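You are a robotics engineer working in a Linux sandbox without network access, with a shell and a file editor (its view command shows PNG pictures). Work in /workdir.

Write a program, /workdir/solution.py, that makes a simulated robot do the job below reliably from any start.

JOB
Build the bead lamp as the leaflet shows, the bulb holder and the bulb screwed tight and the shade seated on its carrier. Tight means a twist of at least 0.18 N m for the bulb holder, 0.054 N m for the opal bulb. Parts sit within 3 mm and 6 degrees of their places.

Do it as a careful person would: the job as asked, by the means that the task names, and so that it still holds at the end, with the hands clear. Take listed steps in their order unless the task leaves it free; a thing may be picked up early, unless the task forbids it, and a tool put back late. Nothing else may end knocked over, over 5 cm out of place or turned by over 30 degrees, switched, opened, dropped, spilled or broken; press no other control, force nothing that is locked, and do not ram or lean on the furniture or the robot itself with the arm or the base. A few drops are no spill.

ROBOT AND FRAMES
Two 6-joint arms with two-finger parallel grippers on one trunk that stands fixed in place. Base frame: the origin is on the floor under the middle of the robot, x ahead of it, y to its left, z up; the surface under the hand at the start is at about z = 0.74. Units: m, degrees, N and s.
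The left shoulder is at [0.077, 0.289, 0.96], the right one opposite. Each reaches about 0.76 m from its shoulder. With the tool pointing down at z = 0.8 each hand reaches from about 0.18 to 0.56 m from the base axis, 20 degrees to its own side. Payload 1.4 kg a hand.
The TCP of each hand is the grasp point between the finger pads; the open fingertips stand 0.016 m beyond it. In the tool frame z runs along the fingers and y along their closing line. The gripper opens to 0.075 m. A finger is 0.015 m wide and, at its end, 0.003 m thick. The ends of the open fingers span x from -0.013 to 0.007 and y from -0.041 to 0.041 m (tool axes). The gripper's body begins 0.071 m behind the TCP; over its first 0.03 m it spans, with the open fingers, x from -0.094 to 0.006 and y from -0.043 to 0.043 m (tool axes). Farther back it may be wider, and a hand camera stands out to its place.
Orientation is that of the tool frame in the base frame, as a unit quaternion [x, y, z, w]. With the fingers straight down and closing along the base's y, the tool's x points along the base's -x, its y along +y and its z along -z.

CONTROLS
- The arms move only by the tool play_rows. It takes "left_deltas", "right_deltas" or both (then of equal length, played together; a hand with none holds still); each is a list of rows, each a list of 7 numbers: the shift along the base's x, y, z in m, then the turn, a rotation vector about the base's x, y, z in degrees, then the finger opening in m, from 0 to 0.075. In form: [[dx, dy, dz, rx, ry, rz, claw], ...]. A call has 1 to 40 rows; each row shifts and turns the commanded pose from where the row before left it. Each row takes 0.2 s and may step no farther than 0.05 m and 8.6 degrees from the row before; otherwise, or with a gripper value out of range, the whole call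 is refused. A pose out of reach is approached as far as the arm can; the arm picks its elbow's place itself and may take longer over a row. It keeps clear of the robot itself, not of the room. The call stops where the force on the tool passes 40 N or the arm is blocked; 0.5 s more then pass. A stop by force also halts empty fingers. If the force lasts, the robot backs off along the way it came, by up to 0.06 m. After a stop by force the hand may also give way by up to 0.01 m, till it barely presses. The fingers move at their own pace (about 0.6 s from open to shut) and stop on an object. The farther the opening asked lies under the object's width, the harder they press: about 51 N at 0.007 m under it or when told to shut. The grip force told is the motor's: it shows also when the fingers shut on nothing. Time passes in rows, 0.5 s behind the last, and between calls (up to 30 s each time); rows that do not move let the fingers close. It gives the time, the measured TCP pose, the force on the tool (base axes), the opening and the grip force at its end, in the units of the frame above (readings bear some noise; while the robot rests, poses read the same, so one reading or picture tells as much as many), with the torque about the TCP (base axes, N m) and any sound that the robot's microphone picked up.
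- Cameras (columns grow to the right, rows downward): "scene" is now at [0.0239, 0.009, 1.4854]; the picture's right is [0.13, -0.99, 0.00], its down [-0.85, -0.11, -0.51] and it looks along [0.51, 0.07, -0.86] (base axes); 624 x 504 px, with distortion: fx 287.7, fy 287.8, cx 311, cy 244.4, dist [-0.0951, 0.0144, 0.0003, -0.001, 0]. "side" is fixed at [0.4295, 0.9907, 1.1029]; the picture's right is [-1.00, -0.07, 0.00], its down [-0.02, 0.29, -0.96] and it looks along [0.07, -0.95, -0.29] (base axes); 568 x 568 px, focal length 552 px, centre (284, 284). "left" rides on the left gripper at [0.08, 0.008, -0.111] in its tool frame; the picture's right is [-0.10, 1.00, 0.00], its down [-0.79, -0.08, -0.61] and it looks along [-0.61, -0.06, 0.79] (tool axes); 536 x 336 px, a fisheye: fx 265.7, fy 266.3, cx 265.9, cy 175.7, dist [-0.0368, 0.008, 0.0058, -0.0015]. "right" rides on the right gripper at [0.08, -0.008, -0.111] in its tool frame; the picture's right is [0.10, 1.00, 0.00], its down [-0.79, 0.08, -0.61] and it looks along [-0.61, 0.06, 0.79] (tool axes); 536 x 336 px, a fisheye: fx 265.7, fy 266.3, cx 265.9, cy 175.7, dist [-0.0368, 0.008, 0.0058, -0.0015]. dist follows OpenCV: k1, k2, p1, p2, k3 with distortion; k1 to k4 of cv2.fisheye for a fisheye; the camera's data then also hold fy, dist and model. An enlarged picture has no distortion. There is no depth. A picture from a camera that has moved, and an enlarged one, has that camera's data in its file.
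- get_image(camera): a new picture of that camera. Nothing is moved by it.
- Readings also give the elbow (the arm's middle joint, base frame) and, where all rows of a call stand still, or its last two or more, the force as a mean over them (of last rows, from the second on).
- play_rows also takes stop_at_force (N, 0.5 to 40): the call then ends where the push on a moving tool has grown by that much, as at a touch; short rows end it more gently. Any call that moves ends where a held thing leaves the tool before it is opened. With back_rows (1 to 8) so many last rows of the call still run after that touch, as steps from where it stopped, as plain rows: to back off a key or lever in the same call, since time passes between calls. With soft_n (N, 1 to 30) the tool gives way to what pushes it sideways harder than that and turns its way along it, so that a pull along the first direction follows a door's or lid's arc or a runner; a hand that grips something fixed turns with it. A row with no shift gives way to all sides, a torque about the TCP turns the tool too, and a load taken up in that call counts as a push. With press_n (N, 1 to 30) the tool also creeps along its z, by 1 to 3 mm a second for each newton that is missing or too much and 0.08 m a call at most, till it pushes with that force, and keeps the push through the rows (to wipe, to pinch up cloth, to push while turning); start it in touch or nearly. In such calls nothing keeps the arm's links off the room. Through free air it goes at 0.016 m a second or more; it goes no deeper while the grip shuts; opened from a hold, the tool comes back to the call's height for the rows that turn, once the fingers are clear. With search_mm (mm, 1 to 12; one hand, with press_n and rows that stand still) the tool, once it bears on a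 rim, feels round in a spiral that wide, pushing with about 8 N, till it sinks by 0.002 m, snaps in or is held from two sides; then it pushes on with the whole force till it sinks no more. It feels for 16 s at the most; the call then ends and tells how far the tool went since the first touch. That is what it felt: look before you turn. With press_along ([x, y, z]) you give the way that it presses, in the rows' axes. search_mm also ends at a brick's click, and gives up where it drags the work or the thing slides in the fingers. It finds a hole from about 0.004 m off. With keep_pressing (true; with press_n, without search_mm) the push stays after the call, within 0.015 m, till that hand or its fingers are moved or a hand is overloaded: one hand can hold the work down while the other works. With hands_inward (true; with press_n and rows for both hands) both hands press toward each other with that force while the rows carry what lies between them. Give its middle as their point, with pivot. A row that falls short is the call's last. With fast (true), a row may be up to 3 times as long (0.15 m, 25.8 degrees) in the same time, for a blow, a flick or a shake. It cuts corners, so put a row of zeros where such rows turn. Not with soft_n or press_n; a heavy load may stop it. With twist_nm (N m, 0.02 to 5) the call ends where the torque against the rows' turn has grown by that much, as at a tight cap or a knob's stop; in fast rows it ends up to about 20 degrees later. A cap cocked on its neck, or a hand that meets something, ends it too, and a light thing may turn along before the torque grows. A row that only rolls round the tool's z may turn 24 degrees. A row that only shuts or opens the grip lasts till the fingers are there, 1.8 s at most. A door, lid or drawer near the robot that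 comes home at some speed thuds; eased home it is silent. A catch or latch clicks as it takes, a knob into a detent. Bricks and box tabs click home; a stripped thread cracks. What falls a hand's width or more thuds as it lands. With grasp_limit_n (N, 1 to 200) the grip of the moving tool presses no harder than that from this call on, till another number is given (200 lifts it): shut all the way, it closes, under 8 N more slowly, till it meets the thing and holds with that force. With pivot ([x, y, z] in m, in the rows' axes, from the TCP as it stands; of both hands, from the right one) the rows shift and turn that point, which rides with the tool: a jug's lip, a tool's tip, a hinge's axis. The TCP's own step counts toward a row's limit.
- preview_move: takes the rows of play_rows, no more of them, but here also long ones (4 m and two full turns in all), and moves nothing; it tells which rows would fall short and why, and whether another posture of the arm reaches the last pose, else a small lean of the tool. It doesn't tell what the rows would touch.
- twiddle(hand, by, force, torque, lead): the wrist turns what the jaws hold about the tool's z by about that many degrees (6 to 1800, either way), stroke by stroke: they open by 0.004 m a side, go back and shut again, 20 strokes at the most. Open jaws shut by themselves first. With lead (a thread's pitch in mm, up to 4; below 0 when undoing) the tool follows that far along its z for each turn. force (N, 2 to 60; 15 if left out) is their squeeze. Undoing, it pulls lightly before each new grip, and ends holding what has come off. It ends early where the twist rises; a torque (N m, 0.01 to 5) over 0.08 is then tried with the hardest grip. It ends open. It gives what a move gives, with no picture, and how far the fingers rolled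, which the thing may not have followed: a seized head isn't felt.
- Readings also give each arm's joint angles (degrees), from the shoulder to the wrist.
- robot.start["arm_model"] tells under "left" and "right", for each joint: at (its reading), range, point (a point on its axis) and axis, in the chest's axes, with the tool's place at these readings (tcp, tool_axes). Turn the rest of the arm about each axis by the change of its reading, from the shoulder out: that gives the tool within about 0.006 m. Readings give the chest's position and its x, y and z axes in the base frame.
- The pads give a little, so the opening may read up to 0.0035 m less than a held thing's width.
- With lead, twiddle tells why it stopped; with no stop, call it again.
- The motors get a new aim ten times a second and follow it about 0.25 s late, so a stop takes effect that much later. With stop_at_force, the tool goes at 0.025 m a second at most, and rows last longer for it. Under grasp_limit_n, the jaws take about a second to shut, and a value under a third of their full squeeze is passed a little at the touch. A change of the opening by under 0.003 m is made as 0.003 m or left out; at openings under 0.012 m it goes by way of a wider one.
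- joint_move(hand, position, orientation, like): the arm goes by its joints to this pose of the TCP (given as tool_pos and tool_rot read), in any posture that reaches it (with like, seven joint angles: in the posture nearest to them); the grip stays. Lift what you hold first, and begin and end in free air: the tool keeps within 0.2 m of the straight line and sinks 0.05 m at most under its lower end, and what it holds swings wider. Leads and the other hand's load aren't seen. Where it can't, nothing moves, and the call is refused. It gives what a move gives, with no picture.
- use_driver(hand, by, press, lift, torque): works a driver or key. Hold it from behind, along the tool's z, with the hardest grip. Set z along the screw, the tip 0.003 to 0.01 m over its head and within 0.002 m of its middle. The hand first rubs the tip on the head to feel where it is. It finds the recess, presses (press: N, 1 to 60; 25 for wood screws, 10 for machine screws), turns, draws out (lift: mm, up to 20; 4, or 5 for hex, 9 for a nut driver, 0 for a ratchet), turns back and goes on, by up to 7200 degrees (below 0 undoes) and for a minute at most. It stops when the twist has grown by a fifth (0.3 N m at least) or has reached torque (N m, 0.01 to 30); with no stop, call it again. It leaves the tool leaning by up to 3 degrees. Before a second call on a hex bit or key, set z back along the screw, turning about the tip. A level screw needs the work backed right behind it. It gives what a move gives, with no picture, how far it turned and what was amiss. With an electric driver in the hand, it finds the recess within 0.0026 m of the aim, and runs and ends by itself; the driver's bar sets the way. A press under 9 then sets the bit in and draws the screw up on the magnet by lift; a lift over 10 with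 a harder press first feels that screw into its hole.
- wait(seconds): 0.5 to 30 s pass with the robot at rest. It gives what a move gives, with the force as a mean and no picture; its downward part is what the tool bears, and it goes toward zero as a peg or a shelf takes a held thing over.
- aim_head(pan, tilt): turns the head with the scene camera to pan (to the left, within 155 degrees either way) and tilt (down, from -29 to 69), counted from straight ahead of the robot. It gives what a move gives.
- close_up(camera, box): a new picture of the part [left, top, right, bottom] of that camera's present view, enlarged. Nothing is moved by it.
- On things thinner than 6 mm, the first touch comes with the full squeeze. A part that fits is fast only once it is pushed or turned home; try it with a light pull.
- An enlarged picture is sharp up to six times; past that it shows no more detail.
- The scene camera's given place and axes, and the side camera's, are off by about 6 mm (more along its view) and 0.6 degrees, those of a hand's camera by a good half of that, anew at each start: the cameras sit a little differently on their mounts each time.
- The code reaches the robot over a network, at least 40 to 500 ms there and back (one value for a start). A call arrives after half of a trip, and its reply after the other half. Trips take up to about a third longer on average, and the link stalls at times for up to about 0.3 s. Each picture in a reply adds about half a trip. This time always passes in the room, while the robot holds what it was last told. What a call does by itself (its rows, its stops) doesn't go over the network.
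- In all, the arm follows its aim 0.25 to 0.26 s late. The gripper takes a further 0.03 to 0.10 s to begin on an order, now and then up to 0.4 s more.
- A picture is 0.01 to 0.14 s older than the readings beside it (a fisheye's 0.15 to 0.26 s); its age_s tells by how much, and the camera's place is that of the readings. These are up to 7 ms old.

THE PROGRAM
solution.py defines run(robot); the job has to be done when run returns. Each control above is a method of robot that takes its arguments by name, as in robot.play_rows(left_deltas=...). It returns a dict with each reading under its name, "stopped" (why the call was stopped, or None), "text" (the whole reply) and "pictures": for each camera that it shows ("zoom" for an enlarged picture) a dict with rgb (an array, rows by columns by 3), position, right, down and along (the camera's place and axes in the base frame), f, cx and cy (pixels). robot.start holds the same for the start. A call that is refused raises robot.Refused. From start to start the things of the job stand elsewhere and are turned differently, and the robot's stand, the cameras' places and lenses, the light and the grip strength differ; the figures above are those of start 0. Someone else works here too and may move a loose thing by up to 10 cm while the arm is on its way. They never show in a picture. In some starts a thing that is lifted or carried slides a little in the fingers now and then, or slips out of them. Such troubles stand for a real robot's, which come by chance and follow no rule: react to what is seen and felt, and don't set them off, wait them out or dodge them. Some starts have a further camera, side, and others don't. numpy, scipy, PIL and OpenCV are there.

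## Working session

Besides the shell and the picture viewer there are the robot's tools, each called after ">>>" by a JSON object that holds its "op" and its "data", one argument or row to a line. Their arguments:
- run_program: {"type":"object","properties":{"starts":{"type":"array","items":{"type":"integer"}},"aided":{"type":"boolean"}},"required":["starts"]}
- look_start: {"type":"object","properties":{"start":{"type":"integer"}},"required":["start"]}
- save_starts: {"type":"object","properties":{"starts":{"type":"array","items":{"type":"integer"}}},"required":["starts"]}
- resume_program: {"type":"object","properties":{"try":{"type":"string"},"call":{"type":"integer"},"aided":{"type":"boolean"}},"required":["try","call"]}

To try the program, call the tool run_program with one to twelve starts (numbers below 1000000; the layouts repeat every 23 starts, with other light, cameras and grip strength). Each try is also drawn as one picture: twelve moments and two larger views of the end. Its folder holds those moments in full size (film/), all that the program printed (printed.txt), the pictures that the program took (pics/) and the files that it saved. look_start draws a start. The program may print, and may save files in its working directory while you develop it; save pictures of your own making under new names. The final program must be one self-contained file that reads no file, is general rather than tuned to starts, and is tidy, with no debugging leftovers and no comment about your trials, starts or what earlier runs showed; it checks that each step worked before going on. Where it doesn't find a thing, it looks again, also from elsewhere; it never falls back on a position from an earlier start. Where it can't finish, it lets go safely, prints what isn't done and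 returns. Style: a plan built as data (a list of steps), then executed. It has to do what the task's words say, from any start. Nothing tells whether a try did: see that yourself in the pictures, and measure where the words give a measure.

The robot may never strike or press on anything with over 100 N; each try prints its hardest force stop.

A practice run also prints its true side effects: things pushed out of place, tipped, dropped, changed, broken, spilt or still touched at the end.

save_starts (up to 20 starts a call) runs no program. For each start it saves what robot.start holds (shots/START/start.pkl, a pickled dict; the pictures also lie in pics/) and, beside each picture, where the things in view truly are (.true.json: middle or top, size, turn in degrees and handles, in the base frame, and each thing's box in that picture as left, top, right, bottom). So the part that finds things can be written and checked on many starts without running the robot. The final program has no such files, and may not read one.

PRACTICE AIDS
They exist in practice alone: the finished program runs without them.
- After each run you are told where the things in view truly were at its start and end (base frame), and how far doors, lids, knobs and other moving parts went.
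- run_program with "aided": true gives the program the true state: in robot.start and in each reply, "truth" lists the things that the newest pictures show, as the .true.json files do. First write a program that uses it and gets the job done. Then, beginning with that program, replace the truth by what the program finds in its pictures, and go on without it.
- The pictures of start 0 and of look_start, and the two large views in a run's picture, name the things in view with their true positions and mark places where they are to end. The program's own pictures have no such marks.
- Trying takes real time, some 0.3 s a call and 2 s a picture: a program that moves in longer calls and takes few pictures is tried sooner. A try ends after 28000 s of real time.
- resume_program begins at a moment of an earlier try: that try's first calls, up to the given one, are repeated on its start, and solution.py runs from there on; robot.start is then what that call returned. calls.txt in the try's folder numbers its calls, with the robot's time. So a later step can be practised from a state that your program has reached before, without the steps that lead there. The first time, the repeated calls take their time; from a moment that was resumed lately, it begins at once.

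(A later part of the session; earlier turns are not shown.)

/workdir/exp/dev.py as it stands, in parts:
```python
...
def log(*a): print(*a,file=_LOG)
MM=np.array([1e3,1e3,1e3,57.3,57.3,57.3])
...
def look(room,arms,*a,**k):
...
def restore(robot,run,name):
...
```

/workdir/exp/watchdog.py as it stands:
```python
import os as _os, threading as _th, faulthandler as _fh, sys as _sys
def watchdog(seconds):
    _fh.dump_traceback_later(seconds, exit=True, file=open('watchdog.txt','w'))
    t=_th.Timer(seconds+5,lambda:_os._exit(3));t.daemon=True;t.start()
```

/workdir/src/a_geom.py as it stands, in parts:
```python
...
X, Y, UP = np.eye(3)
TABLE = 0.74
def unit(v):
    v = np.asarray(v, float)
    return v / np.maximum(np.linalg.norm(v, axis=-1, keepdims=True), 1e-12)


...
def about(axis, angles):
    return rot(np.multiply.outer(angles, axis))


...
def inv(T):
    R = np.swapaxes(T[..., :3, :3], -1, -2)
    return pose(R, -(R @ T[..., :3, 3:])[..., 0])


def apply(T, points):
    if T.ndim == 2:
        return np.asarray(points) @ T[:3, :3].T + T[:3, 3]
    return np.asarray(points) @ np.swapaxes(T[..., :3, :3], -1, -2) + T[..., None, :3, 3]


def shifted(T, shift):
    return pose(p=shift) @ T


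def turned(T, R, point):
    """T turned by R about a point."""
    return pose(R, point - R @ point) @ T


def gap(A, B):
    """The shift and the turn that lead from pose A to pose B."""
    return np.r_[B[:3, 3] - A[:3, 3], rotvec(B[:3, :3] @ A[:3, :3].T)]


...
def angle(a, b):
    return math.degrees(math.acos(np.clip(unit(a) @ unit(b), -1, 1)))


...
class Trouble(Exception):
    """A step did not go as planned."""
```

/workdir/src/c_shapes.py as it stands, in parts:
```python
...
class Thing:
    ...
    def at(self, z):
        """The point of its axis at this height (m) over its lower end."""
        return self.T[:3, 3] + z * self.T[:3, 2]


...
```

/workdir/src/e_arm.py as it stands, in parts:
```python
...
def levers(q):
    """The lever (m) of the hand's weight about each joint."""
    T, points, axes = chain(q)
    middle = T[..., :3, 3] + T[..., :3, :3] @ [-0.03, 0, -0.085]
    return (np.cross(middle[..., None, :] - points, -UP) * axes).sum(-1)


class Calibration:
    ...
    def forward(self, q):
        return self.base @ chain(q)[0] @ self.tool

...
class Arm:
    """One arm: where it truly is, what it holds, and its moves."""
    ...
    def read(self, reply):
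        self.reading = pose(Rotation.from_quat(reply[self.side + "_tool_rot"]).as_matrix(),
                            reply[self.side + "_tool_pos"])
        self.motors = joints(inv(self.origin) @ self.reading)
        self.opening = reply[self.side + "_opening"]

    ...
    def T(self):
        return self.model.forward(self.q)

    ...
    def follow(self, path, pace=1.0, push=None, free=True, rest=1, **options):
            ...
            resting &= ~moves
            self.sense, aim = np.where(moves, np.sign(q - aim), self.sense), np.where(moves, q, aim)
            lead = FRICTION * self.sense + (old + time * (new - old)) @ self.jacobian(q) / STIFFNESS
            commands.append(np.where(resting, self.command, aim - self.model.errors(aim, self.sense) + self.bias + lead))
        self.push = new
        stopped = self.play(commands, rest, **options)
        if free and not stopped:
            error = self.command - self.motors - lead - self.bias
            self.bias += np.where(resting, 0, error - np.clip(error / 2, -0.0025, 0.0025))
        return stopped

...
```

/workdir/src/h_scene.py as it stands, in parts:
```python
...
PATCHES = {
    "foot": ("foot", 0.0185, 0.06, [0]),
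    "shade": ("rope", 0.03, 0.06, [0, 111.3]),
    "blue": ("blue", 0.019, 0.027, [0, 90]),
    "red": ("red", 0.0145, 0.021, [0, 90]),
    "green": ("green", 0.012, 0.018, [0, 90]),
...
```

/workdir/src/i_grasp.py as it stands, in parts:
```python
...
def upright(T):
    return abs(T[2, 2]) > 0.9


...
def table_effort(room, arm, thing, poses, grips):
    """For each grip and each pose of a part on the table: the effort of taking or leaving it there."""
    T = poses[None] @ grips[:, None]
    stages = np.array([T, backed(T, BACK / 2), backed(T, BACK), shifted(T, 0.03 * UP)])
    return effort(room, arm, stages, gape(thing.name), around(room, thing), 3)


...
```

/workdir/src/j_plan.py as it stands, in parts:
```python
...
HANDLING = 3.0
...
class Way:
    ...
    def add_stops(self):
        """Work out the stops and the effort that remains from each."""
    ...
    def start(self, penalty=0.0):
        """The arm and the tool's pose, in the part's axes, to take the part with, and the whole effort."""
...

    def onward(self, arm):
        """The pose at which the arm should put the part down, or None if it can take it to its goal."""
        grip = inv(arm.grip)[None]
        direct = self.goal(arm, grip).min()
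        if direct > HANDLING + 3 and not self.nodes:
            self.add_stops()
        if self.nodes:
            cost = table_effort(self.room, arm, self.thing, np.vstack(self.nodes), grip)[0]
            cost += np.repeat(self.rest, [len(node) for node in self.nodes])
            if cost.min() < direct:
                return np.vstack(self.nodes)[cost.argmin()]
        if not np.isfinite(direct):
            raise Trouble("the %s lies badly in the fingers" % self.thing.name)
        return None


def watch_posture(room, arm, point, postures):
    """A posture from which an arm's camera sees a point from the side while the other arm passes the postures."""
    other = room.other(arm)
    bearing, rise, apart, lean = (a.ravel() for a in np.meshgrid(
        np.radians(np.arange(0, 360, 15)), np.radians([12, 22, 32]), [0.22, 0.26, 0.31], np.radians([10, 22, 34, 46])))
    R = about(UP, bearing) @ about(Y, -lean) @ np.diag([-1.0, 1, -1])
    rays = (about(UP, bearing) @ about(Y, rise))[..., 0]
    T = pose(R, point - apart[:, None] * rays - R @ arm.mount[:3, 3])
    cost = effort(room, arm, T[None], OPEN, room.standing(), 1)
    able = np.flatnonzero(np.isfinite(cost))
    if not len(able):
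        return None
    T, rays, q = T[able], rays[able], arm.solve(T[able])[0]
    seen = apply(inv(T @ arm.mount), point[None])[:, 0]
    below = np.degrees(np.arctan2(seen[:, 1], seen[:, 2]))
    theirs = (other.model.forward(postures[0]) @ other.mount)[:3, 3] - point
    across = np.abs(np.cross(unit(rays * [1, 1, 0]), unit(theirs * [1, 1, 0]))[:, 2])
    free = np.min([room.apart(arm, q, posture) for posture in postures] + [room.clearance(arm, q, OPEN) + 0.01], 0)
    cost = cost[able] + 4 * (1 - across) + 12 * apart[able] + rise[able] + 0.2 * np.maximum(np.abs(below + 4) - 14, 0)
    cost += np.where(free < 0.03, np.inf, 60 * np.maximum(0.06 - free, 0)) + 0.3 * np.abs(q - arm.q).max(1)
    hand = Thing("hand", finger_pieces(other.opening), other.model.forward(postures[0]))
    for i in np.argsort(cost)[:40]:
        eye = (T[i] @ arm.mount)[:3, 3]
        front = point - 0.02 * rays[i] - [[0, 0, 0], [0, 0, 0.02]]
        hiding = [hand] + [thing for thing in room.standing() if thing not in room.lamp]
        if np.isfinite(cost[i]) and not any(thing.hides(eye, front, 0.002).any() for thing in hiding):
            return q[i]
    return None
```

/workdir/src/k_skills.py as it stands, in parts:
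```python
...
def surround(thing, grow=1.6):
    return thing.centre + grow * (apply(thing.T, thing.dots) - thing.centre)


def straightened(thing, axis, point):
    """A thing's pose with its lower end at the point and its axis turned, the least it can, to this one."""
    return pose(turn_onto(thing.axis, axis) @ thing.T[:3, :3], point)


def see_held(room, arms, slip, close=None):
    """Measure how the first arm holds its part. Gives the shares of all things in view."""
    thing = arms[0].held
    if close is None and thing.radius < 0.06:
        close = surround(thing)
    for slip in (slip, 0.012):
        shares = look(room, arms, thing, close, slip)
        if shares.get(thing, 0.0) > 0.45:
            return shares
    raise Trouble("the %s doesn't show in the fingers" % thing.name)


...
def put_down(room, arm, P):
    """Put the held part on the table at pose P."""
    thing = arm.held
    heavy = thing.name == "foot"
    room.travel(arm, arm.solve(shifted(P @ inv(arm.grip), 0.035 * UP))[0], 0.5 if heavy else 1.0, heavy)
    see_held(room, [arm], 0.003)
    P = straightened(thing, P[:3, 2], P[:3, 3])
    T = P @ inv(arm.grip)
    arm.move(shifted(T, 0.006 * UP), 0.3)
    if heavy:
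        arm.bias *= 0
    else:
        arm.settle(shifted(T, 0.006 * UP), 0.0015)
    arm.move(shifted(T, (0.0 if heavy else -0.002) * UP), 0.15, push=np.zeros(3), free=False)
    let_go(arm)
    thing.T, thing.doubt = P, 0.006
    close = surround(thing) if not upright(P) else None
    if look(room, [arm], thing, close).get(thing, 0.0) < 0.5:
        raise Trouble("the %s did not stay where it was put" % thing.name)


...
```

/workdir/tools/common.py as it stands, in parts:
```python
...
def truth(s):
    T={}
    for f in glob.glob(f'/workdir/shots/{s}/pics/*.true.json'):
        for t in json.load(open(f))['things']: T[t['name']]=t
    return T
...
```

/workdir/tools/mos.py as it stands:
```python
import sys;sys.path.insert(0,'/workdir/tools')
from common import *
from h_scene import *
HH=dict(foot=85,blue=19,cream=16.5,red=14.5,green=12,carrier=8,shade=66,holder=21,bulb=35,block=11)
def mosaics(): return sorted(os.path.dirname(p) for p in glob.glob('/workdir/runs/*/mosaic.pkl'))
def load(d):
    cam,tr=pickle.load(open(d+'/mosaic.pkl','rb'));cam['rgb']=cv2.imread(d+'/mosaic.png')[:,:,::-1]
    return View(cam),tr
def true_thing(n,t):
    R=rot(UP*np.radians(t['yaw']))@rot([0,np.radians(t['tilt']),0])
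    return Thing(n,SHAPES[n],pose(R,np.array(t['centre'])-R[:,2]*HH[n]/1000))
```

```bash
cd /workdir; sh tools/lg.sh 014_start6 xxxx 230 | tail -22; ls runs/014_start6; cat tools/common.py; cat tools/lg.sh tools/mk.sh tools/mont.py; python3 -c "
import pickle
d=pickle.load(open('shots/6/start.pkl','rb'));print(d.keys())"
```

```text
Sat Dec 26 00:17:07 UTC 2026
  #172 t=304.7 play l25  [0.1444, 0.4655, 0.9945] F [1.8, 2.5, 2.9] M [0.0, -0.06, 0.02] 0.0498 0.1  
['foot', 'blue', 'cream', 'red', 'green', 'carrier', 'shade', 'block', 'bulb', 'holder']
  #180 t=317.1 play r21  [0.5163, -0.3105, 1.2084] F [3.6, -0.1, 4.8] M [0.06, 0.06, -0.03] 0.0747 0.0  
  #181 t=322.2 play r21  [0.542, 0.0542, 0.8147] F [4.0, 1.8, 1.3] M [-0.1, 0.09, 0.02] 0.0747 0.1  
look1 r [1.1, 1.0, 3.0, 0.3, -0.3, 0.0] bul96 hol65  {'bul': [1.1, -1.5, -0.1], 'hol': [-2.1, -2.5, -0.1]} 0.4s
  #184 t=325.5 play r7  [0.5659, 0.0582, 0.7824] F [-7.9, -4.8, 0.2] M [0.02, -0.05, -0.04] 0.0547 0.1  
look2 r [-1.2, 1.3, 0.7, 0.1, -0.0, -0.1] bul82 hol66   0.2s
  #187 t=329.4 play r11  [0.5849, 0.0664, 0.7607] F [-1.4, -0.6, 0.0] M [-0.03, -0.01, -0.03] 0.0547 0.1  
  #188 t=330.5 play r2  [0.5853, 0.0665, 0.7636] F [-6.6, -4.4, 0.2] M [-0.02, -0.08, -0.05] 0.0547 0.1  
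  #189 t=331.6 play r2  [0.5843, 0.0653, 0.7608] F [0.6, 1.0, 0.9] M [0.05, -0.05, -0.05] 0.0547 0.1  
  #190 t=334.0 play r1 {'grasp_limit_n': 30} [0.5822, 0.0639, 0.7576] F [10.9, 7.4, -0.1] M [-0.07, -0.01, 0.0] 0.0262 26.9  
  #191 t=336.1 play r6  [0.5772, 0.0601, 0.7804] F [0.0, 0.4, -3.1] M [0.07, -0.04, -0.01] 0.0262 27.1  
look3 r [-0.2, -0.6, 0.3, -0.0, 0.0, -0.1] bul81 hol80 grip [0.1, -0.2, -1.1, -0.2, 0.6, -0.3]  0.2s
TROUBLE the holder lies badly in the fingers
calls.txt
film
film.png
log.txt
look001.jpg
look002.jpg
look003.jpg
pics
printed.txt
solution.py
survey0.jpg
watchdog.txt
import sys;sys.path.insert(0,'/workdir/src');sys.path.insert(0,'/workdir/tools')
import json,glob,pickle,os
from b_view import *
from mont import mont
np.set_printoptions(precision=4,suppress=True,linewidth=170)
def loadpic(path):
    path=path.replace('.png','').replace('.json','')
    d=json.load(open(path+'.json'));d['rgb']=cv2.imread(path+'.png')[:,:,::-1];return d
def truth(s):
    T={}
    for f in glob.glob(f'/workdir/shots/{s}/pics/*.true.json'):
        for t in json.load(open(f))['things']: T[t['name']]=t
    return T
def startof(s): return pickle.load(open(f'/workdir/shots/{s}/start.pkl','rb'))
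def lastrun(k=1): return sorted(glob.glob('/workdir/runs/*'))[-k]
def plot(series,w=900,h=200,grid=1.0):
    im=np.full((h,w,3),255,np.uint8);al=np.concatenate(series);lo,hi=al.min()-.1*grid,al.max()+.1*grid
    Y=lambda v:h-1-(np.asarray(v)-lo)/(hi-lo)*(h-1)
    for g in np.arange(np.ceil(lo/grid),hi/grid): cv2.line(im,(0,int(Y(g*grid))),(w,int(Y(g*grid))),(215,215,215))
    for i in range(0,len(series[0]),10): cv2.line(im,(int(i*(w-1)/len(series[0])),0),(int(i*(w-1)/len(series[0])),h),(215,215,215))
    for s,c in zip(series,((0,0,0),(0,0,255),(255,0,0),(0,150,0))):
        p=np.c_[np.arange(len(s))*(w-1)/len(s),Y(s)]
        cv2.polylines(im,[(p*16).astype(np.int32)],False,c,1,cv2.LINE_AA,4)
        for x in p: cv2.circle(im,(int(x[0]),int(x[1])),2,c,-1)
    return im
# usage: lg.sh [run] [grep -v pattern] [width]
cd /workdir; r=${1:-$(ls runs | tail -1)}; date; grep -vE "${2:-^zzz}" runs/$r/log.txt | cut -c1-${3:-220}
cd /workdir; python3 tools/build.py src/[a-z]_*.py exp/watchdog.py exp/dev.py "$@" && (cd /tmp; PYTHONDONTWRITEBYTECODE=1 python3 -c "import sys;sys.path.insert(0,'/workdir');import solution") && wc -l solution.py; date
import sys,cv2,numpy as np
def mont(files,out,cols=3,scale=1.0,labels=None):
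    ims=[cv2.imread(f) if isinstance(f,str) else f for f in files]
    ims=[cv2.resize(i,None,fx=scale,fy=scale,interpolation=cv2.INTER_AREA if scale<1 else cv2.INTER_CUBIC) for i in ims]
    h=max(i.shape[0] for i in ims); w=max(i.shape[1] for i in ims)
    rows=(len(ims)+cols-1)//cols
    M=np.zeros((rows*h,cols*w,3),np.uint8)
    for k,i in enumerate(ims):
        r,c=divmod(k,cols); M[r*h:r*h+i.shape[0],c*w:c*w+i.shape[1]]=i
        l=labels[k] if labels else (files[k][-22:] if isinstance(files[k],str) else str(k))
        cv2.putText(M,l,(c*w+3,r*h+14),0,0.45,(0,255,255),1)
    cv2.imwrite(out,M)
if __name__=='__main__':
    mont(sys.argv[4:],sys.argv[1],int(sys.argv[2]),float(sys.argv[3]))
dict_keys(['stopped', 'text', 't', 'left_tool_pos', 'left_tool_rot', 'left_force', 'left_moment', 'left_opening', 'left_gripper_force', 'left_joint angles', 'left_elbow', 'right_tool_pos', 'right_tool_rot', 'right_force', 'right_moment', 'right_opening', 'right_gripper_force', 'right_joint angles', 'right_elbow', 'chest position', 'chest axes', 'head pan, tilt', 'pictures', 'arm_model'])
```

View /workdir/start0/pics/000_scene.png

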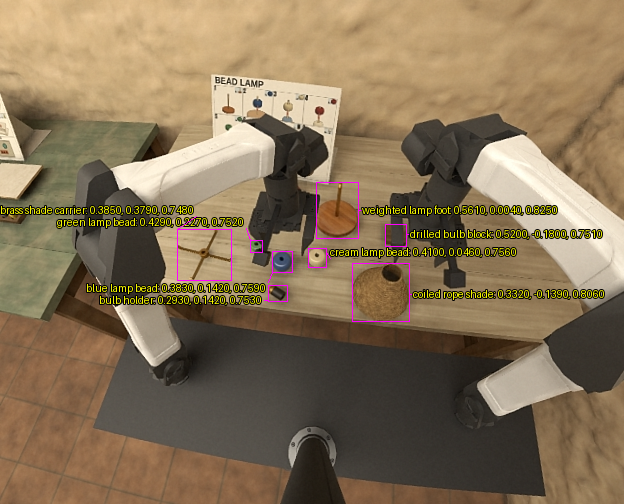

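```bash
cd /workdir; rm -f view/a.png; python3 tools/mont.py view/a.png 1 0.9 runs/014_start6/look002.jpg runs/014_start6/look003.jpg; cat runs/014_start6/printed.txt | tail -20; cat tools/t8.py | head -40; cat tools/tsurvey.py
```

```text
Trouble the holder lies badly in the fingers
from hand0 import *
from scipy.spatial import cKDTree
def mk(p,op=0.075):
    o=[]
    for s in(1,-1):
        secs=[(p['zt'],p['lo0'],p['hi0'],p['t0']),(13,p['lo1'],p['hi1'],p['t1']),(-28,p['lo2'],p['hi2'],p['t2'])]
        pts=[[x,s*(op*500+p['y']+y),z] for z,lo,hi,t in secs for x,y in((lo,0),(hi,0),(hi,t),(lo,2.5))]
        o.append(Piece(np.array(pts)/1000,'robot'))
        secs=[(-28,p['lo2'],p['hi2'],p['t2']),(-62,p['lo3'],p['hi2'],p['t3'])]
        pts=[[x,s*(op*500+p['y']+y),z] for z,lo,hi,t in secs for x,y in((lo,0),(hi,0),(hi,t),(lo,2.5))]
        o.append(Piece(np.array(pts)/1000,'robot'))
    return o
p=dict(zt=16,lo0=-6,hi0=4.5,t0=2,lo1=-9,hi1=6,t1=3,lo2=-40,hi2=7,t2=14,lo3=-70,t3=23,y=0);ks=list(p);p0=dict(p)
obs=[]
for s in range(23):
    d=startof(s)
    for h in('left','right'):
        v=View(d['pictures'][h]);v.table=tablecol(v);obs.append((v,toolT(d,h)))
for it in range(5):
    H=np.eye(len(ks))/1.5**2;g=np.array([(p0[k]-p[k])/1.5**2 for k in ks]);X=[];ims=[];sc=[]
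    for v,T in obs:
        v.T=v.given.copy();th=Thing('h',mk(p),T);fr=Free([v],v.T[:3,3],0.002,0.2,T[:3,:3])
        sc.append(fit([(v,th)],[fr],search=0.008,reaches=(0.003,0.002,0.001))[0][0]);X.append((inv(T)@v.T@inv(v.given)@T)[:3,3])
        P,uv,nr,col=outline(v,th);ok=apply(inv(T),P)[:,2]>-0.055;P,uv,nr,col=P[ok],uv[ok],nr[ok],col[ok]
        Jp,gain=edge_rows(v,th,[fr],P,nr);off,q=snap(v,uv,nr,col,4);J=[]
        for k in ks:
            p2=dict(p);p2[k]+=.1;_,u2,n2,_=outline(v,Thing('h',mk(p2),T),(),0.7,2000)
            dd,i=cKDTree(np.c_[u2,n2*8]).query(np.c_[uv,nr*8]);J.append(np.where(dd<2,((u2[i]-uv)*n2[i]).sum(1)/.1,0))
        J=np.array(J).T;w=q**2/(1+(off/1.5)**2)**2
        A=np.linalg.inv((Jp.T*w)@Jp+np.eye(6));B=(Jp.T*w)@J
        H+=(J.T*w)@J-B.T@A@B;g+=(J.T*w)@off-B.T@A@((Jp.T*w)@off-fr.x)
        if len(ims)<2: ims.append(draw(v,[th],scale=2)[240:,150:950])
    for k,x in zip(ks,np.linalg.solve(H,g)): p[k]+=x
    X=np.array(X)*1e3;print({k:round(float(x),1) for k,x in p.items()},X.mean(0).round(1),X.std(0).round(1),np.percentile(sc,[0,50]).round(2))
mont(ims,'view/a.png',2,1)
import sys;sys.path.insert(0,'/workdir/tools')
from mos import *
import time
class F: pass
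def fake_room(s):
    f=F();f.start=startof(s%23);room=Room(f)
    for a in room.arms: a.motors=PARKED[a.side]
    return room
def surveyed(d):
    v,tr=load(d);room=fake_room(int(d.split('start')[-1]))
    v.table=table_tone(v,room,[]);first_survey(room,v);take_stock(room,v);return room,v,tr
if __name__=='__main__':
  for d in mosaics()[int(sys.argv[1]):int(sys.argv[2])]:
    t0=time.time();room,v,tr=surveyed(d);t1=time.time()
    N=[n for n in room.things if n in tr]
    E=np.array([(room.things[n].at(HH[n]/1000)-tr[n]['centre'])[:2]*1e3 for n in N]);P=np.array([tr[n]['centre'][:2] for n in N]);P=P-P.mean(0);m=E.mean(0)
    E=E-m;w=(P[:,0]*E[:,1]-P[:,1]*E[:,0]).sum()/(P**2).sum();e=np.linalg.norm(E-w*np.c_[-P[:,1],P[:,0]],axis=1)
    print(d[-12:],'%.3f %.1fs'%(room.front,t1-t0),'missing',[n for n in PATCHES if n not in room.things],'mean',m.round(0),'worst',N[e.argmax()],e.max().round(1),'tilt',[(n,round(angle(room.things[n].axis,UP)),tr[n]['tilt']) for n in N if abs(angle(room.things[n].axis,UP)-tr[n]['tilt'])>4])
    pickle.dump(({n:t.T for n,t in room.things.items()},room.front,room.fixtures[1:]),open('/workdir/shots/layout%d.pkl'%(int(d.split('start')[-1])%23),'wb'))
```

View /workdir/view/a.png

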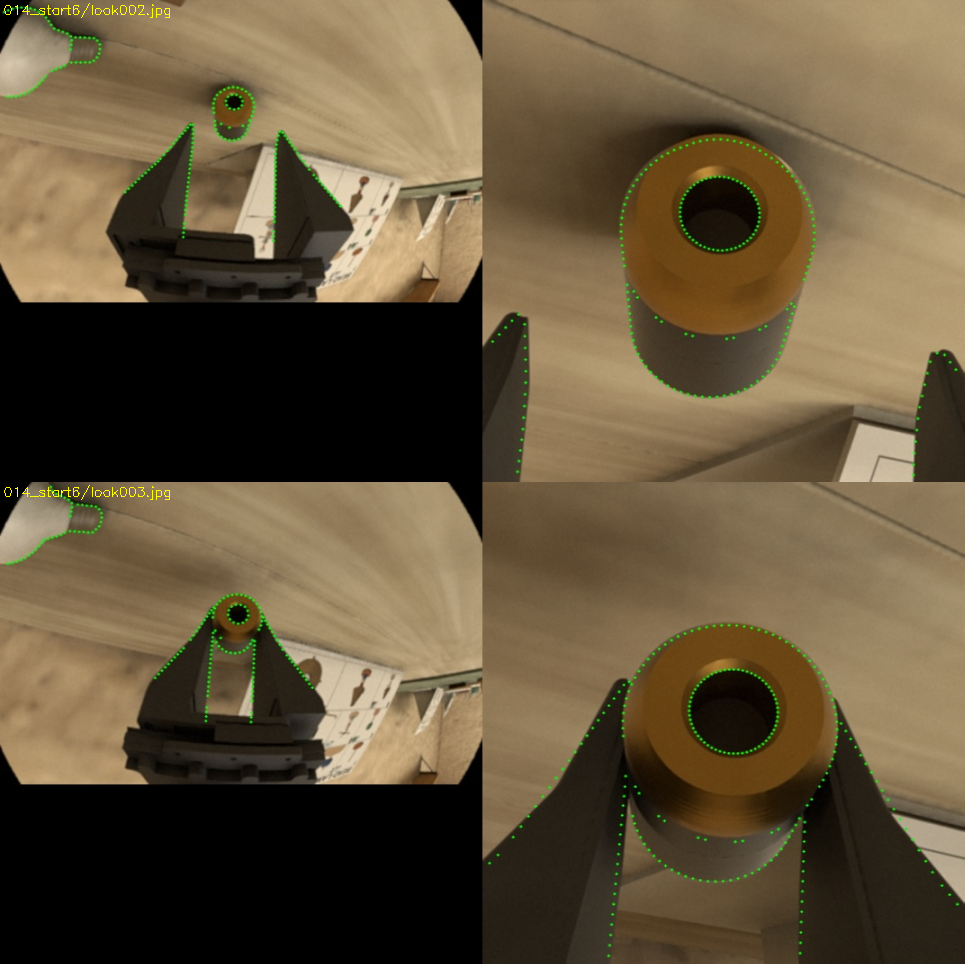

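```bash
cd /workdir; python3 - <<'E'
import re
s=open('src/j_plan.py').read()
a=s.index('    def onward(self, arm):');b=s.index('def watch_posture')
s=s[:a]+'''    def onward(self, arm):
        """The pose at which the arm should put the part down, or None if it can take it to its goal."""
        grip = inv(arm.grip)
        direct = self.goal(arm, grip[None]).min()
        if direct > HANDLING + 3 and not self.nodes:
            self.add_stops()
        if self.nodes:
            poses, tilts = np.vstack(self.nodes), np.array([0, -3, 3, -7, 7])
            grips = np.array([turned(grip, about(grip[:3, 1], math.radians(a)), grip[:3, 3]) for a in tilts])
            cost = table_effort(self.room, arm, self.thing, poses, grips) + 0.3 * np.abs(tilts)[:, None]
            cost += np.repeat(self.rest, [len(node) for node in self.nodes])
            tilt, stop = np.unravel_index(cost.argmin(), cost.shape)
            if cost.min() < direct:
                return poses[stop] @ grips[tilt] @ arm.grip
        if not np.isfinite(direct):
            raise Trouble("the %s lies badly in the fingers" % self.thing.name)
        return None


'''+s[b:]
open('src/j_plan.py','w').write(s)
s=open('src/k_skills.py').read()
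s=s.replace('''def see_held(''','''def grounded(thing, T):
    """A thing's pose T, raised or lowered till it touches the table."""
    return shifted(T, (TABLE - min(apply(T, piece.points)[:, 2].min() for piece in thing.pieces)) * UP)


def at_rest(thing):
    """The pose in which a thing comes to rest when it is let go on the table."""
    tilt = angle(thing.axis, UP)
    tilt -= min(PATCHES[thing.name][3][:1 if thing.name == "bulb" else None], key=lambda rest: abs(rest - tilt))
    R = about(unit(np.cross(thing.axis, UP)), math.radians(tilt))
    return grounded(thing, turned(thing.T, R, thing.at(PATCHES[thing.name][1])))


def see_held(''')
s=s.replace("    P = straightened(thing, P[:3, 2], P[:3, 3])\n","    P = grounded(thing, straightened(thing, P[:3, 2], P[:3, 3]))\n")
s=s.replace("    thing.T, thing.doubt = P, 0.006\n    close = surround(thing) if not upright(P)","    thing.T, thing.doubt = at_rest(thing), 0.006\n    close = surround(thing) if not upright(P)")
open('src/k_skills.py','w').write(s)
s=open('exp/dev.py').read()
s+='''_follow=Arm.follow
def follow(arm,path,*a,**k):
    q0=arm.q;r=_follow(arm,path,*a,**k)
    log('     miss',(gap(arm.model.forward(np.array(path)[-1]),arm.T)*MM).round(1).tolist(),'dq',np.degrees(arm.q-q0).round(1).tolist(),'lag',np.degrees(arm.command-arm.motors).round(2).tolist(),'lev',(100*levers(arm.q)[1:4]).round().tolist())
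    return r
Arm.follow=follow
'''
open('exp/dev.py','w').write(s)
E
sh tools/mk.sh exp/e5.py
```

```text
1815 solution.py
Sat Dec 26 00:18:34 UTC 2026
```

>>> {"op": "resume_program", "data": {
  "try": "013_start6",
  "call": 171
}}

```text
start 6: the program ran to its end; ended at 457 s after 92 calls; force stops 0; side effects: bl holder is still touched; picture: runs/015_start6/film.png
truly, at the start (base frame, m): weighted lamp foot middle [0.45, 0.12, 0.825], turned -90.0 degrees; blue lamp bead middle [0.288, 0.27, 0.759], turned 71.0 degrees; cream lamp bead middle [0.404, 0.233, 0.756], turned -7.0 degrees; red lamp bead middle [0.564, 0.26, 0.754], turned -97.0 degrees; green lamp bead middle [0.327, 0.068, 0.752], turned -104.0 degrees; brass shade carrier middle [0.4, 0.512, 0.748], turned -142.0 degrees; coiled rope shade middle [0.562, -0.247, 0.806], turned 131.0 degrees; bulb holder middle [0.582, 0.069, 0.753], turned -178.0 degrees; opal bulb middle [0.556, -0.062, 0.757], turned 22.0 degrees; drilled bulb block middle [0.47, -0.03, 0.751], turned -90.0 degrees
truly, at the end (base frame, m): weighted lamp foot middle [0.334, -0.108, 0.825], turned -106.0 degrees; blue lamp bead middle [0.334, -0.108, 0.781], turned 73.0 degrees; cream lamp bead middle [0.334, -0.108, 0.816], turned -57.0 degrees; red lamp bead middle [0.334, -0.108, 0.847], turned -149.0 degrees; green lamp bead middle [0.334, -0.108, 0.874], turned -119.0 degrees; brass shade carrier middle [0.334, -0.108, 0.894], turned 163.0 degrees; coiled rope shade middle [0.562, -0.247, 0.806], turned 131.0 degrees; bulb holder middle [0.334, -0.108, 0.927], turned 124.0 degrees; opal bulb middle [0.556, -0.062, 0.757], turned 22.0 degrees; drilled bulb block middle [0.47,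 -0.03, 0.751], turned -90.0 degrees
```

```bash
cd /workdir; sh tools/lg.sh 015_start6 '^  #' 200 | tail -62
```

```text
['foot', 'blue', 'cream', 'red', 'green', 'carrier', 'shade', 'block', 'bulb', 'holder']
     miss [-5.5, 2.7, -3.4, -0.4, 0.0, -0.2] dq [77.7, 72.8, -43.4, -64.0, -6.0, 6.0] lag [0.12, 1.0, -0.47, -0.07, 0.73, 0.3] lev [54.0, 32.0, 8.0]
look1 r [0.9, 1.0, 2.7, 0.3, -0.3, 0.0] hol61 bul95  {'bul': [1.2, -1.3, 0.0], 'hol': [-1.3, -1.6, -0.2]} 0.4s
     miss [-0.2, 1.5, 1.9, 0.3, -0.5, -0.2] dq [-1.0, 9.6, -12.0, 2.2, 1.0, -0.9] lag [-0.36, 1.4, -1.76, 1.22, 0.84, -0.65] lev [57.0, 32.0, 9.0]
look2 r [-0.7, 1.4, 1.0, 0.1, -0.1, -0.0] hol65 bul94   0.5s
     miss [0.1, 0.7, 0.9, -0.0, -0.0, -0.2] dq [-0.5, 10.5, -15.7, 6.2, 0.4, -0.5] lag [-0.35, 1.14, -1.05, 0.7, 0.86, -0.72] lev [59.0, 33.0, 8.0]
     miss [-2.9, -2.5, -11.0, -0.6, 0.9, -0.1] dq [-0.0, -2.8, -1.4, 5.3, -0.1, 0.1] lag [-0.21, -0.67, -2.09, 1.27, 0.3, -0.26] lev [59.0, 33.0, 8.0]
look3 r [-0.1, -0.3, 0.6, -0.0, -0.0, -0.0] hol76 bul79 grip [0.8, -0.2, -0.1, -0.3, 0.3, -0.4]  0.2s
     miss [-1.3, 1.9, 3.3, 0.1, 0.2, 0.3] dq [19.0, -25.4, 48.8, -25.3, 6.9, -7.6] lag [0.04, 0.91, -1.48, -0.21, 0.43, -0.6] lev [50.0, 30.0, 9.0]
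look4 r [0.0, 0.0, 0.0, 0.0, 0.0, 0.0] hol75 grip [0.1, -0.1, -0.2, -0.0, 0.2, -0.1]  0.2s
     miss [2.0, 4.9, 5.0, 0.6, 0.0, -0.1] dq [-0.2, 4.0, -0.1, -4.6, 0.1, 0.5] lag [-0.38, 0.69, 0.49, -0.86, 0.37, -0.05] lev [50.0, 29.0, 9.0]
     miss [1.9, -0.9, -0.4, -0.0, -0.3, -0.1] dq [-0.2, -0.0, 1.4, -1.0, -0.3, -0.5] lag [-0.2, 0.69, 0.31, -0.48, -0.11, -0.58] lev [50.0, 29.0, 9.0]
     miss [-0.3, -0.2, -0.7, 0.1, -0.2, 0.2] dq [0.0, -0.0, 0.4, -0.5, 0.7, -0.2] lag [-0.22, 0.71, -0.05, 0.04, 0.62, -0.35] lev [50.0, 29.0, 9.0]
     miss [1.8, 2.3, 6.6, 1.0, -0.5, -0.1] dq [0.1, 0.3, 0.0, -1.1, -0.5, 0.6] lag [0.23, 1.52, -0.81, 0.1, -0.31, -0.0] lev [50.0, 29.0, 9.0]
     miss [0.1, 0.2, -3.1, -0.0, -0.1, 0.3] dq [-0.3, -8.2, 8.5, -0.3, 0.3, -0.5] lag [-0.28, -0.87, 0.28, 0.57, 0.54, -0.38] lev [47.0, 29.0, 9.0]
look5 r [-0.5, -1.7, -3.4, -0.4, 0.3, 0.1] hol68  {'hol': [3.0, -1.4, 0.3]} 0.2s
     miss [1.1, 0.3, 3.1, -0.3, -0.5, -0.1] dq [-93.9, -60.8, 14.3, 82.4, -3.9, 4.2] lag [-0.49, -0.56, 0.82, 0.08, -0.33, 0.01] lev [18.0, 25.0, -0.0]
     miss [-17.5, -25.3, 21.8, -2.6, -0.7, -1.5] dq [-62.5, 62.3, -29.5, -4.8, -33.6, -56.8] lag [-4.83, -1.25, -7.1, 2.1, 4.32, -6.57] lev [36.0, 15.0, -6.0]
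look6 l [0.6, 0.3, -0.4, 0.5, -0.1, -0.1] hol79 foo100 sha100 blo100 bul62  {'sha': [2.0, -1.0, 0.1], 'bul': [-0.7, 0.7, -0.8], 'hol': [-1.3, 6.8, 0.1]} 0.3s
     miss [6.2, -2.2, -0.1, -0.5, -0.4, 0.4] dq [0.8, 7.7, -2.4, -5.6, 1.3, -1.3] lag [-4.39, -2.21, -5.32, 1.72, 5.66, -6.39] lev [37.0, 14.0, -6.0]
look7 l [0.3, 0.2, -0.0, 0.0, -0.1, 0.0] sha92 hol78 blo100 bul69   0.1s
     miss [2.5, 0.8, -2.1, 0.5, -0.0, 0.1] dq [-2.0, 1.0, 4.9, -6.6, -0.1, -2.4] lag [-4.91, -2.54, -3.9, 1.74, 4.22, -6.2] lev [36.0, 12.0, -6.0]
     miss [-1.0, 0.2, -0.8, 0.2, 0.2, -0.2] dq [-0.1, 0.1, -0.0, 0.9, -0.2, 0.9] lag [-4.84, -2.64, -4.67, 2.35, 4.4, -5.74] lev [36.0, 12.0, -6.0]
     miss [-2.1, 0.5, -5.1, -0.1, 0.1, -0.0] dq [0.1, -5.3, 1.4, 4.1, -0.0, 0.1] lag [-4.92, -3.66, -5.32, 3.34, 4.41, -5.87] lev [36.0, 13.0, -6.0]
look8 l [-0.0, -0.1, 0.1, -0.0, -0.0, -0.0] sha100 hol73 blo100 bul70 grip [0.4, 0.2, 0.2, -0.2, 2.2, 0.1]  0.2s
     miss [2.9, -12.2, 12.4, 4.1, 3.1, 1.8] dq [-22.9, -37.1, 51.5, -80.5, 8.7, 76.7] lag [-0.84, 0.23, 0.55, -9.05, -1.16, -3.39] lev [33.0, 24.0, 9.0]
look9 l [0.3, 0.4, -1.0, -0.1, -0.0, 0.2] red100 foo78 hol81 sha87 cre93 blo93 bul91 car42 blu57 grip [0.1, -0.1, -0.1, 0.1, 0.3, 0.2] {'foo': [-0.4, 1.5, 0.1], 'blo': [1.8, -1.3, 0.2]} 0.6s
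     miss [-0.8, 1.0, 1.7, 0.8, 0.2, -0.5] dq [3.0, 8.6, 6.6, -18.8, -3.9, 1.2] lag [-0.98, 0.95, 0.74, -11.03, -1.12, -4.42] lev [32.0, 19.0, 10.0]
     miss [-0.1, -0.3, 3.0, -0.4, -0.6, -0.1] dq [0.1, 2.5, 0.9, -5.0, -0.3, -1.0] lag [-1.04, 1.29, 0.04, -10.08, -0.87, -5.04] lev [32.0, 18.0, 10.0]
     miss [4.3, 1.3, 3.7, 0.0, -1.4, 0.1] dq [4.5, -9.9, 5.7, 4.9, -2.9, 4.0] lag [-1.3, 0.04, 0.53, -9.49, -1.17, -4.83] lev [29.0, 19.0, 10.0]
look10 l [0.9, 0.5, -0.4, -0.1, -0.1, 0.1] foo76 hol89 sha95 blo87 bul75 blu63  {'hol': [2.2, -1.5, 0.1]} 0.2s
     miss [13.1, 47.6, -26.3, -0.1, -3.7, 3.8] dq [77.6, -28.3, -38.2, 107.9, 28.9, -25.7] lag [-7.76, -8.39, 0.54, -0.13, 3.15, -7.88] lev [22.0, 25.0, -0.0]
     miss [-2.4, -1.9, 0.0, -0.1, 0.0, -0.1] dq [91.1, 74.3, -61.8, -16.8, -2.5, 14.8] lag [-0.03, 1.41, -1.04, 0.23, -0.21, -0.04] lev [49.0, 26.0, 1.0]
look11 r [-2.7, 0.2, 1.9, -0.1, 0.0, -0.0] blo100 hol64 bul81  {'hol': [1.8, -1.8, 0.0]} 0.3s
     miss [3.1, 4.4, 4.7, 0.6, -0.5, 0.1] dq [-0.8, 5.7, -2.7, -4.1, 0.3, -1.5] lag [-0.48, 0.74, 0.52, -0.78, 0.54, -0.78] lev [50.0, 26.0, 1.0]
look12 r [-1.3, 0.2, -0.2, -0.1, -0.1, -0.1] blo98 hol65 bul85   0.2s
     miss [-1.1, -2.5, -1.4, -0.2, 0.0, 0.2] dq [-0.4, 2.6, 3.1, -4.7, -0.0, -0.3] lag [-0.45, 1.42, -0.27, 0.03, 0.63, -0.53] lev [50.0, 25.0, 1.0]
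     miss [-2.1, -4.3, -5.6, -0.5, 0.7, -0.0] dq [-0.2, 0.0, 1.3, -1.1, 0.3, 0.7] lag [-0.26, 0.85, -0.15, -0.12, 0.36, 0.2] lev [50.0, 25.0, 1.0]
     miss [1.7, -0.9, 0.7, -0.1, -0.2, 0.1] dq [0.1, 0.5, -2.7, 1.8, -0.4, -0.6] lag [0.11, 0.93, -0.72, 0.38, -0.11, -0.5] lev [50.0, 26.0, 1.0]
     miss [-0.0, 0.1, 0.8, -0.1, 0.1, 0.1] dq [-0.0, 0.2, -0.6, 0.5, 0.7, -0.1] lag [0.11, 0.72, -0.13, -0.15, 0.58, -0.45] lev [50.0, 26.0, 1.0]
     miss [-1.9, -3.5, -8.8, -0.6, 0.6, -0.0] dq [-0.1, -2.0, -3.2, 6.1, 0.1, -0.1] lag [0.23, -0.56, -2.2, 1.24, 0.27, -0.49] lev [50.0, 26.0, 1.0]
look13 r [-0.4, 0.2, 0.9, -0.0, -0.1, -0.0] blo100 hol77 bul85 grip [3.1, 0.3, -4.4, -0.5, 1.0, 0.1]  0.2s
SAVED hheld 236
     miss [3.4, 2.5, 5.3, 0.6, -0.3, 0.2] dq [-15.5, -50.7, 46.5, 1.7, 1.0, -9.2] lag [-0.41, -0.67, 0.34, -0.34, 0.29, -0.55] lev [33.0, 26.0, 1.0]
     miss [-58.4, -4.1, 17.3, -2.1, 3.6, -3.1] dq [-119.5, -16.2, 24.9, -49.1, -3.9, -2.4] lag [0.25, 0.06, -0.33, -7.26, 1.47, -0.15] lev [25.0, 35.0, 10.0]
look14 r [1.1, 0.2, -3.1, 0.2, -0.6, -0.6] l [0.4, 0.4, -2.7, -0.2, 0.3, 0.3] red97 foo91 hol64 sha96 gre96 cre91 blo94 bul78 car83 blu86 grip [-0.6, 0.6, 0.9, -1.3, -0.0, 0.8] {'foo': [2.1, -2.0, 0.5
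     miss [0.6, -0.6, 1.1, 0.0, -0.0, 0.1] dq [0.3, 0.3, 3.0, -2.0, -1.5, -0.2] lag [0.16, 0.64, 0.39, -0.34, -0.41, -0.43] lev [33.0, 26.0, 1.0]
look15 r [0.4, 0.5, -0.1, 0.2, -0.0, -0.1] l [-0.3, -0.1, -0.1, 0.0, 0.0, -0.0] red93 foo97 hol50 sha97 gre91 cre94 blo96 bul84 car86 blu83 grip [0.1, 0.1, 0.2, -0.1, 0.4, 0.2]  1.9s
SAVED hover 247
     miss [0.1, 0.2, -0.2, -0.1, 0.3, -0.2] dq [0.2, 0.1, 1.7, -1.7, -0.2, 0.3] lag [0.16, -0.88, 0.67, -0.58, -0.52, 0.11] lev [33.0, 26.0, 1.0]
align [-0.1  -0.23  0.24  0.06 -0.33  0.16]
look16 r [0.5, 0.2, 0.4, -0.0, -0.1, 0.2] l [-0.0, -0.1, -0.1, 0.0, -0.0, -0.0] red93 foo98 hol58 sha97 gre91 cre93 blo100 bul85 car85 blu81 grip [0.0, -1.2, 0.0, 2.2, 0.1, -0.1]  2.0s
align [-0.48 -0.37  0.16  2.04  0.85  0.  ]
     miss [-0.5, 0.1, -0.8, -0.0, -0.2, 0.2] dq [-0.9, -0.7, 1.1, -0.9, 2.2, -0.7] lag [-0.44, -0.58, 0.14, -0.06, 0.5, -0.61] lev [33.0, 26.0, 1.0]
align [ 0.5  -0.07  0.76  0.04  0.17 -0.17]
look17 r [0.6, -0.4, 0.3, -0.1, -0.1, -0.1] l [-0.1, -0.0, -0.1, 0.0, 0.0, 0.0] red91 foo98 hol65 sha97 gre89 cre95 blo98 bul83 car84 blu89 grip [-0.1, -0.2, -0.1, 0.2, -0.1, -0.0]  1.1s
align [ 0.18 -0.04  0.39  0.2   0.46 -0.  ]
     miss [-0.0, -0.9, 3.6, -0.3, -0.1, 0.1] dq [-0.2, 0.4, 0.8, -0.9, 0.2, -0.3] lag [-0.39, 0.64, 0.95, -1.09, 0.7, -0.46] lev [33.0, 26.0, 1.0]
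down [-0.01  1.12 -3.65  0.3   0.07 -0.15] [-0.24  0.71  1.05 -1.22  0.69 -0.25]
look18 r [0.3, 0.3, -0.0, 0.0, -0.0, -0.0] l [-0.1, -0.2, -0.0, 0.0, 0.0, 0.0] red93 foo98 hol63 sha97 gre90 cre98 blo98 bul82 car81 blu89 grip [0.6, 0.3, -0.1, -0.5, 0.8, 0.0]  1.9s
down [ 0.56  0.71 -3.51  0.24 -0.82 -0.  ]
SAVED touch 262
```

View /workdir/runs/015_start6/film.png

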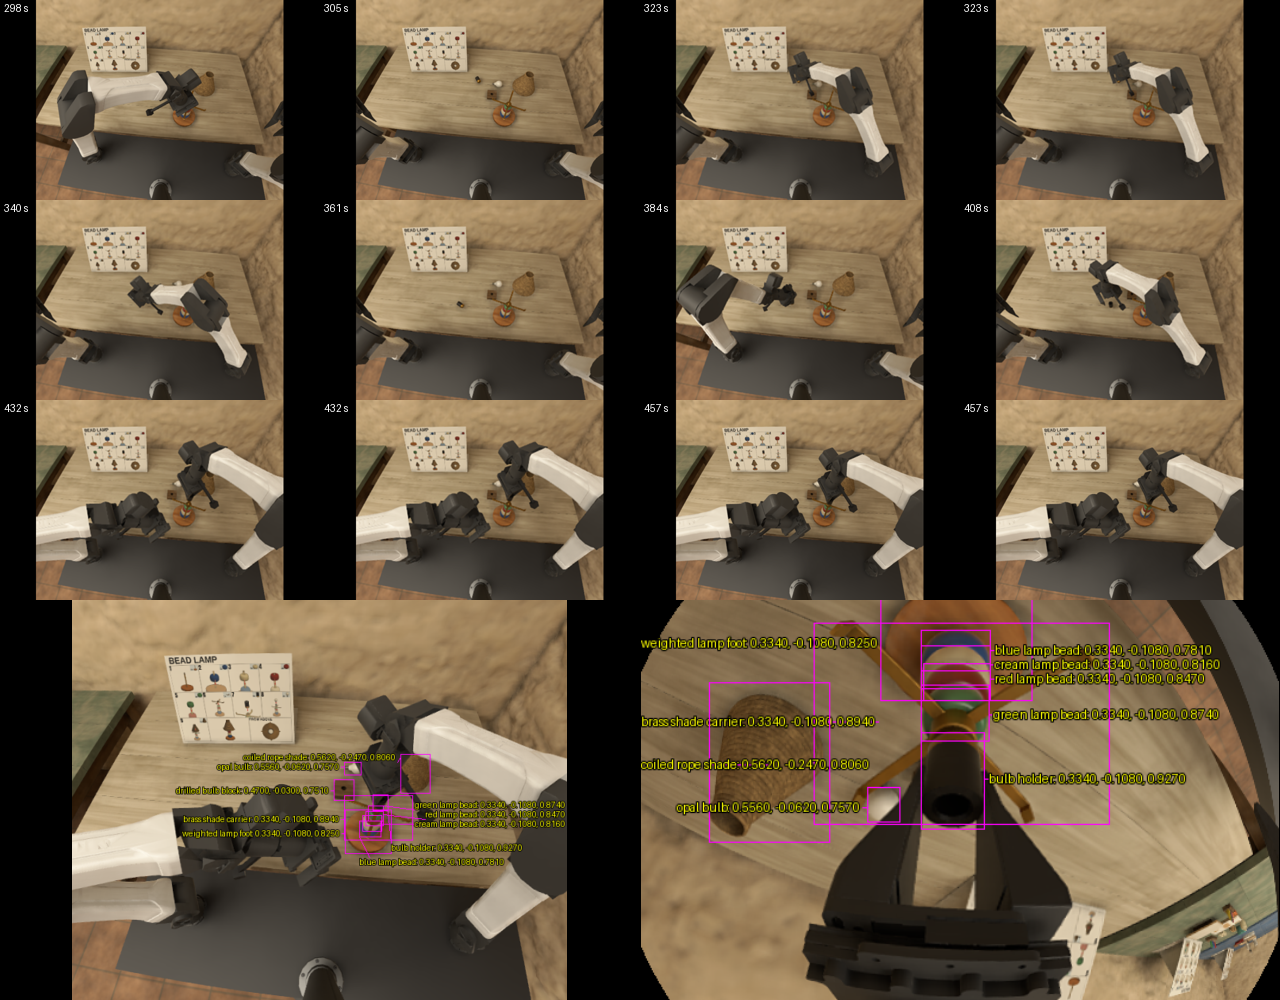

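```bash
cd /workdir; python3 - <<'E'
s=open('src/e_arm.py').read()
s=s.replace('''            self.bias += np.where(resting, 0, error - np.clip(error / 2, -0.0025, 0.0025))
''','''            bias = self.bias + np.where(resting, 0, error - np.clip(error / 2, -0.0025, 0.0025))
            self.bias = np.clip(bias, -0.02, 0.02)
            self.command = self.command - (bias - self.bias)
''')
open('src/e_arm.py','w').write(s)
s=open('exp/dev.py').read()
s=s.replace('''    return r
Arm.follow=follow''','''    print(int(arm.side=='left'),int(k.get('free',True) and not r),k.get('rest',1),a[0] if a else k.get('pace',1),int(arm.held is not None),*np.degrees(np.r_[arm.q-q0,arm.command-arm.motors]).round(3),*levers(arm.q).round(3),*arm.sense,*np.degrees(arm.q).round(1),file=_LAG)
    return r
_LAG=open('lag.txt','w',buffering=1)
Arm.follow=follow''')
open('exp/dev.py','w').write(s)
E
cat > exp/e6.py <<'E'
def run(robot):
    watchdog(700)
    room=restore(robot,'015_start6','touch');R,L=room.arms;robot=room.robot
    t=room.things['holder'];foot=room.things['foot']
    try:
        R.held=None;room.lamp.append(t)
        for k in range(4):
            r=robot.twiddle(hand='right',by=360,force=30,lead=1.0,torque=0.25);R.read(r);R.command=R.motors+R.bias;R.claw=R.opening
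            t.doubt=0.003;foot.doubt=0.003
            look(room,[R,L],None,np.array([foot.at(z)+[x,y,0] for z in(0.13,0.21) for x in(-.02,.02) for y in(-.02,.02)]))
            log('HEIGHT',(t.at(0)-foot.at(0))*1e3,angle(t.axis,UP),'tool',(R.T[:3,3]-foot.at(0))*1e3,angle(R.T[:3,2],-UP),np.degrees(R.q),robot.truth.get('holder'),robot.truth.get('foot'))
    except Trouble as e: print('Trouble',e);log('TROUBLE',e)
    room.robot.get_image(camera='scene')
E
sh tools/mk.sh exp/e6.py
```

```text
1813 solution.py
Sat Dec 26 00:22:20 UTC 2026
```

>>> {"op": "resume_program", "data": {
  "try": "015_start6",
  "call": 262,
  "aided": true
}}

```text
start 6: the program ran to its end; ended at 570 s after 21 calls; force stops 0; side effects: none; picture: runs/016_start6/film.png
truly, at the start (base frame, m): weighted lamp foot middle [0.45, 0.12, 0.825], turned -90.0 degrees; blue lamp bead middle [0.288, 0.27, 0.759], turned 71.0 degrees; cream lamp bead middle [0.404, 0.233, 0.756], turned -7.0 degrees; red lamp bead middle [0.564, 0.26, 0.754], turned -97.0 degrees; green lamp bead middle [0.327, 0.068, 0.752], turned -104.0 degrees; brass shade carrier middle [0.4, 0.512, 0.748], turned -142.0 degrees; coiled rope shade middle [0.562, -0.247, 0.806], turned 131.0 degrees; bulb holder middle [0.582, 0.069, 0.753], turned -178.0 degrees; opal bulb middle [0.556, -0.062, 0.757], turned 22.0 degrees; drilled bulb block middle [0.47, -0.03, 0.751], turned -90.0 degrees
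truly, at the end (base frame, m): weighted lamp foot middle [0.335, -0.108, 0.825], turned -107.0 degrees; blue lamp bead middle [0.335, -0.109, 0.781], turned 71.0 degrees; cream lamp bead middle [0.335, -0.109, 0.816], turned -59.0 degrees; red lamp bead middle [0.335, -0.109, 0.847], turned -150.0 degrees; green lamp bead middle [0.335, -0.109, 0.874], turned -120.0 degrees; brass shade carrier middle [0.335, -0.109, 0.894], turned 162.0 degrees; coiled rope shade middle [0.562, -0.247, 0.806], turned 131.0 degrees; bulb holder middle [0.335, -0.108, 0.927], turned 55.0 degrees; opal bulb middle [0.556, -0.062, 0.757], turned 22.0 degrees; drilled bulb block middle [0.47, -0.03, 0.751], turned -90.0 degrees
```

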